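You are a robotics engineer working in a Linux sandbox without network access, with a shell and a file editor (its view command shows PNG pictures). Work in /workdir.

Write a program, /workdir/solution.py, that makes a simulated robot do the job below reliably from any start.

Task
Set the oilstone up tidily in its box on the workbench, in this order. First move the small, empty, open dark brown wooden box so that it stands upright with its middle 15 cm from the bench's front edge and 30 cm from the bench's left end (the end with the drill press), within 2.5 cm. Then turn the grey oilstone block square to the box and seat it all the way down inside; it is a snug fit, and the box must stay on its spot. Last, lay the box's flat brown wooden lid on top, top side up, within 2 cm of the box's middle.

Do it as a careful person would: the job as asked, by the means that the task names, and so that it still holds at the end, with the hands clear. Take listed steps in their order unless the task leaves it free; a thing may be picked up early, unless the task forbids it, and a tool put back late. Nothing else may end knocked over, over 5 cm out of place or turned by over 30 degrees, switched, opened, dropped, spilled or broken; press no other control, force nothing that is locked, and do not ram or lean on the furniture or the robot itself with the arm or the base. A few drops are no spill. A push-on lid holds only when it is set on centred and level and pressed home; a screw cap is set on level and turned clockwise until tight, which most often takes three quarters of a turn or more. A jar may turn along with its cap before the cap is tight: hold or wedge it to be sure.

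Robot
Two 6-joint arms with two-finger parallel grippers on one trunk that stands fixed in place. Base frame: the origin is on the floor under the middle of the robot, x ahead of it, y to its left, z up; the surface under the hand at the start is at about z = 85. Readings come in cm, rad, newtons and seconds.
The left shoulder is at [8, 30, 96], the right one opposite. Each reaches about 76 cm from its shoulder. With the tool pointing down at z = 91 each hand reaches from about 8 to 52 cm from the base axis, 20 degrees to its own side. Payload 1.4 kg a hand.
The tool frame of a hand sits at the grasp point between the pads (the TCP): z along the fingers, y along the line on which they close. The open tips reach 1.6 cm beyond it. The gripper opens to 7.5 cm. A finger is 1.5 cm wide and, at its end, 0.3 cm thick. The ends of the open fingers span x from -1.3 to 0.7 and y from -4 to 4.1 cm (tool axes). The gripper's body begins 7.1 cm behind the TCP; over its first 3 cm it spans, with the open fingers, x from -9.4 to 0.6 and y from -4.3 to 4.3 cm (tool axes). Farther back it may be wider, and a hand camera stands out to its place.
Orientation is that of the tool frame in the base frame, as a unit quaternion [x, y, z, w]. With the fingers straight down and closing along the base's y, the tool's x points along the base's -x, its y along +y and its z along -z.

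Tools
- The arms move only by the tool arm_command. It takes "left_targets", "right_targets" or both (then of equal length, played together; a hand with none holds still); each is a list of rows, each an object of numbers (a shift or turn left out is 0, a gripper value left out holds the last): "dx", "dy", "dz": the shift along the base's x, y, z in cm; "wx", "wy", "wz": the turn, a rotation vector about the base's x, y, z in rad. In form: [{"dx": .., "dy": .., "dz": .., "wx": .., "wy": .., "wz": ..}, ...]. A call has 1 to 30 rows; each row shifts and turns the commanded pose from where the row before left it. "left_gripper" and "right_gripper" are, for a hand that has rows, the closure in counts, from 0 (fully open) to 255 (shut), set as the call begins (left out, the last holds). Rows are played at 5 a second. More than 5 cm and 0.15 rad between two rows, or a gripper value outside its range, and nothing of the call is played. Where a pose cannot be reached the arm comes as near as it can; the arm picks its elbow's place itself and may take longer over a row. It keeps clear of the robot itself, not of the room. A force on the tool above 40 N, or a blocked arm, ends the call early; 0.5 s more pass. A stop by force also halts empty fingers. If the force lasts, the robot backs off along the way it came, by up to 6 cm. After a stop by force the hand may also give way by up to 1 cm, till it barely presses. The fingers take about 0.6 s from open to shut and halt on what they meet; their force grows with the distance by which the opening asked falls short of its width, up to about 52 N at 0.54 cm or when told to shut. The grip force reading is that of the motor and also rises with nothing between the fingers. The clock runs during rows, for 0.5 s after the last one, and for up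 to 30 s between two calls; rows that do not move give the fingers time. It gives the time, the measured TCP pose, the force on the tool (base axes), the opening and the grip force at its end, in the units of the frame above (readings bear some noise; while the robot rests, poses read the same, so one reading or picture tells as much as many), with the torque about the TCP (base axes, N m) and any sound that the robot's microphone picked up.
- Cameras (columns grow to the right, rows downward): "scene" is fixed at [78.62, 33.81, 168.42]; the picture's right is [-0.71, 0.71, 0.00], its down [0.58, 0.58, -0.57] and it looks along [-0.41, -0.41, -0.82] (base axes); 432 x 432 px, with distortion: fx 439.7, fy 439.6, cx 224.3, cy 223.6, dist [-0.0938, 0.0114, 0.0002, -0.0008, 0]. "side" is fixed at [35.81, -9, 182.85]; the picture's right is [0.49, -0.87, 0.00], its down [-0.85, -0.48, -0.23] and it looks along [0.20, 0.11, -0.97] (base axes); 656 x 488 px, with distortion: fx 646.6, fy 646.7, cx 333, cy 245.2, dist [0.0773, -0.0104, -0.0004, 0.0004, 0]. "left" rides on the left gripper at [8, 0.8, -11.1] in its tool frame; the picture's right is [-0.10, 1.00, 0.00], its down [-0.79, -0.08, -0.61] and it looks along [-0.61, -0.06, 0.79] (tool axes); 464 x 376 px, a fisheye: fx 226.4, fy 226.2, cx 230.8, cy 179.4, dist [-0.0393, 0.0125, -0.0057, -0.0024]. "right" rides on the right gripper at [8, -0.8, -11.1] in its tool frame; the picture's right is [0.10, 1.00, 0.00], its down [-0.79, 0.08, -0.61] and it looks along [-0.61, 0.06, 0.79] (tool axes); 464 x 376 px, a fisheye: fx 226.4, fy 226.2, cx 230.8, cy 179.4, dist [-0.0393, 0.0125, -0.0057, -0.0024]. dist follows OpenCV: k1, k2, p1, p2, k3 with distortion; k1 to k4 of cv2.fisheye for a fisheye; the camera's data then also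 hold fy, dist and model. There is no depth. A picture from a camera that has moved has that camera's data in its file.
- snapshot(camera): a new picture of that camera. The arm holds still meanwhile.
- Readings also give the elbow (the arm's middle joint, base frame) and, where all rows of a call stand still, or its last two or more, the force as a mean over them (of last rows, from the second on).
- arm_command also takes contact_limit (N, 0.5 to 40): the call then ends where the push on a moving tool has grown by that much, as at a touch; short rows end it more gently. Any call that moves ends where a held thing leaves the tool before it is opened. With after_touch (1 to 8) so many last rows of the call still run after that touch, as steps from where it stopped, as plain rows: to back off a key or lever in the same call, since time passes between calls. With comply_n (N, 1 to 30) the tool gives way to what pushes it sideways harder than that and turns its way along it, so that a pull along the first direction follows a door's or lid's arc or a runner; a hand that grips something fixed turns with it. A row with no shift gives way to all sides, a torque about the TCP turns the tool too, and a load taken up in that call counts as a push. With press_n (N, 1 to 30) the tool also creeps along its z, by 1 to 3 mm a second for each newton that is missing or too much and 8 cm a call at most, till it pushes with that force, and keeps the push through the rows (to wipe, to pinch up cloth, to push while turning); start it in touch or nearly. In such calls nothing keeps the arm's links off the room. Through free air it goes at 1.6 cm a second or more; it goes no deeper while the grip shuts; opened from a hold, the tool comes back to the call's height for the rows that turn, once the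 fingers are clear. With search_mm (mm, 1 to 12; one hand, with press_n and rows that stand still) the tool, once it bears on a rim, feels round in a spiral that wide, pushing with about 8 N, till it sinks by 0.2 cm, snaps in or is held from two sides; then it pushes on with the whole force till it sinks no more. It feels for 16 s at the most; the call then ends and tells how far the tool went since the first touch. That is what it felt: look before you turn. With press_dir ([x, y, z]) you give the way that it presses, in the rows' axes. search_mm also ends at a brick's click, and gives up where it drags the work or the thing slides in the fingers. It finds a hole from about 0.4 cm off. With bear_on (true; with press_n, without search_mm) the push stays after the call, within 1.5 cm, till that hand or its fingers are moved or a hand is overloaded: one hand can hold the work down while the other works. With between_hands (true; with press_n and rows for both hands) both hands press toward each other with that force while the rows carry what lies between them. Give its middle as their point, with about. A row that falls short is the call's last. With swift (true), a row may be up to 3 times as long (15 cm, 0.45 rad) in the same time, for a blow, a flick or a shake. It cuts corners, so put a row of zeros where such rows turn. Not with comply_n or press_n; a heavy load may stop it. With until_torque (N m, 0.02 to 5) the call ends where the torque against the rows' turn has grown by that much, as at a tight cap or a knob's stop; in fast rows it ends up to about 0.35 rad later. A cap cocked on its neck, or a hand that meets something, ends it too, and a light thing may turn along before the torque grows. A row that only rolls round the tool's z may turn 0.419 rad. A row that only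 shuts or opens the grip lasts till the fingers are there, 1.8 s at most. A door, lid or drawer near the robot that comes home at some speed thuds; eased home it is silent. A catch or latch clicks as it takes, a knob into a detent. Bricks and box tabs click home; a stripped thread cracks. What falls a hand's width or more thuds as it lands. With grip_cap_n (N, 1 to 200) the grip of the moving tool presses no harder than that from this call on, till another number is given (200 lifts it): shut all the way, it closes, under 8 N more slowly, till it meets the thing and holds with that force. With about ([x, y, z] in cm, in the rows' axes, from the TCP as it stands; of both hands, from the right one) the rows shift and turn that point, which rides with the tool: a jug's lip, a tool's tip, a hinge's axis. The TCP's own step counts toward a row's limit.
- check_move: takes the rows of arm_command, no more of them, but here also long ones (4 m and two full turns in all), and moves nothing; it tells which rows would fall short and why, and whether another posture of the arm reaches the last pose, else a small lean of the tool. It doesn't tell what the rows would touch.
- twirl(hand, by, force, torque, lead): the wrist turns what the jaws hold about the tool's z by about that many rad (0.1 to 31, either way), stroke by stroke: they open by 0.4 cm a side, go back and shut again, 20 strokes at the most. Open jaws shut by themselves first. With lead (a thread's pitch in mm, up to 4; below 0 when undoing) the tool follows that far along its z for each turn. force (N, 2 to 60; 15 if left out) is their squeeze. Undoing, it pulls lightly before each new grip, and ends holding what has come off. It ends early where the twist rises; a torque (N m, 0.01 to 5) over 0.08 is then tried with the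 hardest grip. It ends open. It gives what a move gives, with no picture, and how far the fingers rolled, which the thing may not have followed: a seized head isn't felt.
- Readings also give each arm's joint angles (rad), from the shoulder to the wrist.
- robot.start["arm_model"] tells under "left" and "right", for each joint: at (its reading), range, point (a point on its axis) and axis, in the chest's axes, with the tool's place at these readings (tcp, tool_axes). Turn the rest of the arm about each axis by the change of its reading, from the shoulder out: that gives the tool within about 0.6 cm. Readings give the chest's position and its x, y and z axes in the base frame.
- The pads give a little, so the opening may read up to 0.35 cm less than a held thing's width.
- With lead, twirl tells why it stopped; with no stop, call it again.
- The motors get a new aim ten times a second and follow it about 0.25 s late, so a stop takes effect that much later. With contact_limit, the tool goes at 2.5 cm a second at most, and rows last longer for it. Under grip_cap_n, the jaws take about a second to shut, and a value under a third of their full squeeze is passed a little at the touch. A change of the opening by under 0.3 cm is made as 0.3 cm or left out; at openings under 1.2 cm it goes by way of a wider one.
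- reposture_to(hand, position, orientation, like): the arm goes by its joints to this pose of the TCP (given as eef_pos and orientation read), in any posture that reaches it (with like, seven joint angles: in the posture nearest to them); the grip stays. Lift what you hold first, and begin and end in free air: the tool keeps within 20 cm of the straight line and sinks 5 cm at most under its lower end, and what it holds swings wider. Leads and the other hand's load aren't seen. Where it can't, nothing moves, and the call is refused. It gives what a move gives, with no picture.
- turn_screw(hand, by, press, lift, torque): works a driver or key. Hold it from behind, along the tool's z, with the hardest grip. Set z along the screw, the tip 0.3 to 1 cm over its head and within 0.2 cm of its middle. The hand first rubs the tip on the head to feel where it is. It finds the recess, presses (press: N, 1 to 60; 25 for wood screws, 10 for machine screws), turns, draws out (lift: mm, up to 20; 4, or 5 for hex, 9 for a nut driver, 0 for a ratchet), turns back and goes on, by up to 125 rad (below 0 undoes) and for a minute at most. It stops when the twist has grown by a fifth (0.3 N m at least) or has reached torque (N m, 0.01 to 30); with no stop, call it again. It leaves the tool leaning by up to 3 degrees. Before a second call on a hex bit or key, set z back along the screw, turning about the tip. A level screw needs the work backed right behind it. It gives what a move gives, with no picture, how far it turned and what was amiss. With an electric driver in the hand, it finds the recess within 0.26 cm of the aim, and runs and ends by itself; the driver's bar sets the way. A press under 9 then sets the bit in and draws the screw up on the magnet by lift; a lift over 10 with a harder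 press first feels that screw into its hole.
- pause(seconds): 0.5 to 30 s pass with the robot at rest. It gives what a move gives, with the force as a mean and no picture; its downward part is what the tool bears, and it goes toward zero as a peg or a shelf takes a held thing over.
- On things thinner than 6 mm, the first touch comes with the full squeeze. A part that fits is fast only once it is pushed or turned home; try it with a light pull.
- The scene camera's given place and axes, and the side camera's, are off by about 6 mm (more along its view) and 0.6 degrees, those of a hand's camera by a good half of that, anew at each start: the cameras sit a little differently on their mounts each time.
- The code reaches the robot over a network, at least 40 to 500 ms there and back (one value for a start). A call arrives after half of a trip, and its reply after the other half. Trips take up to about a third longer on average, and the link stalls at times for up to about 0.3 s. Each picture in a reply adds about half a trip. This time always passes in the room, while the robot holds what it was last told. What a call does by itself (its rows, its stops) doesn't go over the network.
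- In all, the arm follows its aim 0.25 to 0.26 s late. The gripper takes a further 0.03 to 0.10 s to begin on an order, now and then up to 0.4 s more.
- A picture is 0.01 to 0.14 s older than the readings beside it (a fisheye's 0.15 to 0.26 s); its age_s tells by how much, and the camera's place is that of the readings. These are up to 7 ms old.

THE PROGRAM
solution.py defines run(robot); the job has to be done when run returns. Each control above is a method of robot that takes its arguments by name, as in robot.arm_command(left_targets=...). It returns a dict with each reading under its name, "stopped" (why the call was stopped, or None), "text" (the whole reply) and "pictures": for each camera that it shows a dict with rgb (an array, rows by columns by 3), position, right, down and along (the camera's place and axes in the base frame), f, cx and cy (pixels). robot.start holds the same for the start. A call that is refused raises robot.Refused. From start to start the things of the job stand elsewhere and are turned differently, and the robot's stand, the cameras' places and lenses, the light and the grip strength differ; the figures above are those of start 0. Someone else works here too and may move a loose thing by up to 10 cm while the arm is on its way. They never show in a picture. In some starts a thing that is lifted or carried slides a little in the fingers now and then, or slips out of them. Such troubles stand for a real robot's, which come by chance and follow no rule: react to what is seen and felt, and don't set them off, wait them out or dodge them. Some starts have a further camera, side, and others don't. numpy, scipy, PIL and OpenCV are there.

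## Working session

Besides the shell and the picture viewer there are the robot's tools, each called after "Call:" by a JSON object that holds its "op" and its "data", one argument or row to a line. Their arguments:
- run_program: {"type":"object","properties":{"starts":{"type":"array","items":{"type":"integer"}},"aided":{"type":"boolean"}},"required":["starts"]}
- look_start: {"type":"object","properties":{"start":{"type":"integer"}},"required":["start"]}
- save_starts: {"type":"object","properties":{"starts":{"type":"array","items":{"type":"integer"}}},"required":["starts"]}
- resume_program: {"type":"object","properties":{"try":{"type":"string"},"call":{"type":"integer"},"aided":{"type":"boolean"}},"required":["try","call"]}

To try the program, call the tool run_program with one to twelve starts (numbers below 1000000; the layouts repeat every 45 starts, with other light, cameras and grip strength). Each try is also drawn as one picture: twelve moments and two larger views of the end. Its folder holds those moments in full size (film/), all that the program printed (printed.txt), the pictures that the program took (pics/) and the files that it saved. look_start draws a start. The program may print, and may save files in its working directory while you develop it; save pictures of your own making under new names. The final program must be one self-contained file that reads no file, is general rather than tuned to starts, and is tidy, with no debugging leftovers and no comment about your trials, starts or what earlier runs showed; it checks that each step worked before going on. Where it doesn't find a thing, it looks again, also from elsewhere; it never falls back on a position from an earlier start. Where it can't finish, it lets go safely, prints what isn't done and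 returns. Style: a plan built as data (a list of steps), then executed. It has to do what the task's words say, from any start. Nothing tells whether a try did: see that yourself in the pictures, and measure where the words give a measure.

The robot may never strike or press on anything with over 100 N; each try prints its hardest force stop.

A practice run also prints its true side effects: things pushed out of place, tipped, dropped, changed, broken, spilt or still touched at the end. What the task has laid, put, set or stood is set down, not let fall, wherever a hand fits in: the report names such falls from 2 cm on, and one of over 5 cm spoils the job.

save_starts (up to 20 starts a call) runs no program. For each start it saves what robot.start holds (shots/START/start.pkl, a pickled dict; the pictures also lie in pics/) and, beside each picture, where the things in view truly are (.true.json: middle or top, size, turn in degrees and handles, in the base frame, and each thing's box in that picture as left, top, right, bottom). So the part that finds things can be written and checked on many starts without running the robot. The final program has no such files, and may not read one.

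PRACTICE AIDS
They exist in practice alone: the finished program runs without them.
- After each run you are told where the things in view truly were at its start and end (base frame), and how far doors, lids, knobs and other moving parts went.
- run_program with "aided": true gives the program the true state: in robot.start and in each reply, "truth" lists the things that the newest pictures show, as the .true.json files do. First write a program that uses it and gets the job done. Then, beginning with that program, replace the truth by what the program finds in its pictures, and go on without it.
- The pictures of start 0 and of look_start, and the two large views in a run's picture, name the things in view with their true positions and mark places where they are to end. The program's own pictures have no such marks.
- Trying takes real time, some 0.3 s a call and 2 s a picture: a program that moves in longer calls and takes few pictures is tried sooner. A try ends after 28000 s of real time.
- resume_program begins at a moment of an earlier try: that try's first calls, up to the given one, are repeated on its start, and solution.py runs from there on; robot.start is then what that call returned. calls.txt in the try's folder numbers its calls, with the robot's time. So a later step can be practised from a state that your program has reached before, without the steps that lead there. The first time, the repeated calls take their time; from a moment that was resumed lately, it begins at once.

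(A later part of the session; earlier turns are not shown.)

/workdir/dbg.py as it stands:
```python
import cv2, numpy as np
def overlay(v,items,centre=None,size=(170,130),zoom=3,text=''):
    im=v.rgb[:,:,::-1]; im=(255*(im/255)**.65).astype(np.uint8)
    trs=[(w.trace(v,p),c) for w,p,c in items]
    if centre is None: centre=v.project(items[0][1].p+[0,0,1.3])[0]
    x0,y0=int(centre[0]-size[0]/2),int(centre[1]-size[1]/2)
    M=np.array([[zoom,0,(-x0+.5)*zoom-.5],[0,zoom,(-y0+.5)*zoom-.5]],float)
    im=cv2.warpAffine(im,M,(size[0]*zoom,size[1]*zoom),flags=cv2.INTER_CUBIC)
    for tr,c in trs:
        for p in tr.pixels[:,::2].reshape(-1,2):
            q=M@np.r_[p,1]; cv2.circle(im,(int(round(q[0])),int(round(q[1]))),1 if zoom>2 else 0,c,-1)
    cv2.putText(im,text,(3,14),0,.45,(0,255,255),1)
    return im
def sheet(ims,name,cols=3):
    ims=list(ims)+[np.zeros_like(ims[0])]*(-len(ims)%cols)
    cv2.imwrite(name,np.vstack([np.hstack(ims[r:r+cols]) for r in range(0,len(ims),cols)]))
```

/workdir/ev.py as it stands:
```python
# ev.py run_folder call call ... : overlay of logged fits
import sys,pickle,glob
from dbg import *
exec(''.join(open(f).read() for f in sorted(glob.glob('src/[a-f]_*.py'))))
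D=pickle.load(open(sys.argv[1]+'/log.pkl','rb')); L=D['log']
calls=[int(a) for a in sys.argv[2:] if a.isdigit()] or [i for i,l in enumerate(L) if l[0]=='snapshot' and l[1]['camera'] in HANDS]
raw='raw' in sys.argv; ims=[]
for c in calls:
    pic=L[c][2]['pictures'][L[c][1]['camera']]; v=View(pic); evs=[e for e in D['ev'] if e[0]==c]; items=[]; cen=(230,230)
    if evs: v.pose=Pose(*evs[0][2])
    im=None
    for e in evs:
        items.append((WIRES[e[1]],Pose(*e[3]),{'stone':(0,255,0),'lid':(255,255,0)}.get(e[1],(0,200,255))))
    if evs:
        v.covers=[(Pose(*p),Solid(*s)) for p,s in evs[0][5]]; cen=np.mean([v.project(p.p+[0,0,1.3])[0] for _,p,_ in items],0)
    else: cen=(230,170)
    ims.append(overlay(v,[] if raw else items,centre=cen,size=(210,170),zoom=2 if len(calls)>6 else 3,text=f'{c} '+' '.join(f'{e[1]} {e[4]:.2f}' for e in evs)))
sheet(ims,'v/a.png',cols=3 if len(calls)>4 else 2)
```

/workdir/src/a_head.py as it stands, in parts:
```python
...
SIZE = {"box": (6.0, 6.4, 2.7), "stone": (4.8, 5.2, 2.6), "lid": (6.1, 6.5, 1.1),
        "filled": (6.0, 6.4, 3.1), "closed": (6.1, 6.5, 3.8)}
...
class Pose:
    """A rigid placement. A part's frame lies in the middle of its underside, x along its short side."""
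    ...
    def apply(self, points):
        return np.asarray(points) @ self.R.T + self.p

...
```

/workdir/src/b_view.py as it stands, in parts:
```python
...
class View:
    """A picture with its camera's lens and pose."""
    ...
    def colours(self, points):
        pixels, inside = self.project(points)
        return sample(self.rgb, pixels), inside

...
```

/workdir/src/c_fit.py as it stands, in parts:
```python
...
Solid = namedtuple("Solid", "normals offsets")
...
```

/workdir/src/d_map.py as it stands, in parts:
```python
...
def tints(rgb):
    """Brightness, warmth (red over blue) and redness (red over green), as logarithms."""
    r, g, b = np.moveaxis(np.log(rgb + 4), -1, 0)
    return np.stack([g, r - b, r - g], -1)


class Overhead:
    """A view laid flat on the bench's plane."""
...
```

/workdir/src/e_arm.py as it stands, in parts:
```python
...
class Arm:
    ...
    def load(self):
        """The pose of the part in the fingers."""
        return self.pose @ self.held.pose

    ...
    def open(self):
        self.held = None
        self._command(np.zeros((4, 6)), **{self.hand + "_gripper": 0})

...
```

```bash
cd /workdir && cat > t14.py <<'EOF'
import sys,pickle,glob
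exec(''.join(open(f).read() for f in sorted(glob.glob('src/[a-f]_*.py'))))
np.set_printoptions(precision=2,suppress=True,linewidth=200)
R={}
for run in sorted(glob.glob(sys.argv[1])):
    D=pickle.load(open(run+'/log.pkl','rb')); L=D['log']
    for e in D['ev']:
        c,kind=e[0],e[1]; v=View(L[c][2]['pictures'][L[c][1]['camera']]); v.pose=Pose(*e[2]); v.covers=[(Pose(*p),Solid(*s)) for p,s in e[5]]
        pose=Pose(*e[3])
        if len(v.covers)>3 or e[4]<0.45 or v.pose.p[2]-pose.p[2]<10 or abs(pose.p[2]-85)>2: continue
        if len([x for x in D['ev'] if x[0]==c])>1: continue
        o=Overhead(v); patch=[(x, y, SIZE[kind][2]) for x, y in product(np.linspace(-1.6, 1.6, 5), repeat=2)]
        t=np.median(tints(v.colours(pose.apply(patch))[0]),0)
        R.setdefault(kind,[]).append(np.r_[t-o.wood,t[1:],o.wood[1:],e[4]])
for k,a in R.items():
    a=np.array(a); print(k,len(a)); print('  min',a.min(0)); print('  med',np.median(a,0)); print('  max',a.max(0))
EOF
OMP_NUM_THREADS=1 python3 t14.py 'runs/00[67]*'; OMP_NUM_THREADS=1 python3 ev.py runs/007_start0 73 117 50 98 raw
```

```text
box 12
  min [-1.48 -0.52 -0.1   0.3   0.16  0.64  0.23  0.59]
  med [-1.1  -0.4  -0.05  0.44  0.21  0.81  0.26  0.65]
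  max [-0.75 -0.07  0.04  0.57  0.27  0.87  0.3   0.81]
stone 11
  min [-0.35 -0.63 -0.23  0.11 -0.01  0.63  0.21  0.66]
  med [-0.08 -0.6  -0.21  0.26  0.06  0.8   0.26  0.84]
  max [ 0.08 -0.37 -0.15  0.35  0.15  0.87  0.33  0.87]
filled 7
  min [-0.21 -0.6  -0.21  0.11 -0.01  0.69  0.21  0.71]
  med [-0.15 -0.53 -0.2   0.24  0.06  0.76  0.26  0.75]
  max [-0.11 -0.46 -0.18  0.34  0.14  0.84  0.32  0.82]
lid 14
  min [-0.88 -0.52 -0.1   0.29  0.16  0.76  0.24  0.65]
  med [-0.38 -0.45 -0.08  0.35  0.18  0.81  0.26  0.76]
  max [-0.2  -0.43 -0.06  0.41  0.22  0.85  0.29  0.83]
closed 3
  min [-0.58 -0.47 -0.08  0.33  0.17  0.8   0.25  0.56]
  med [-0.44 -0.46 -0.08  0.36  0.18  0.82  0.27  0.63]
  max [-0.38 -0.43 -0.07  0.42  0.19  0.84  0.27  0.76]
```

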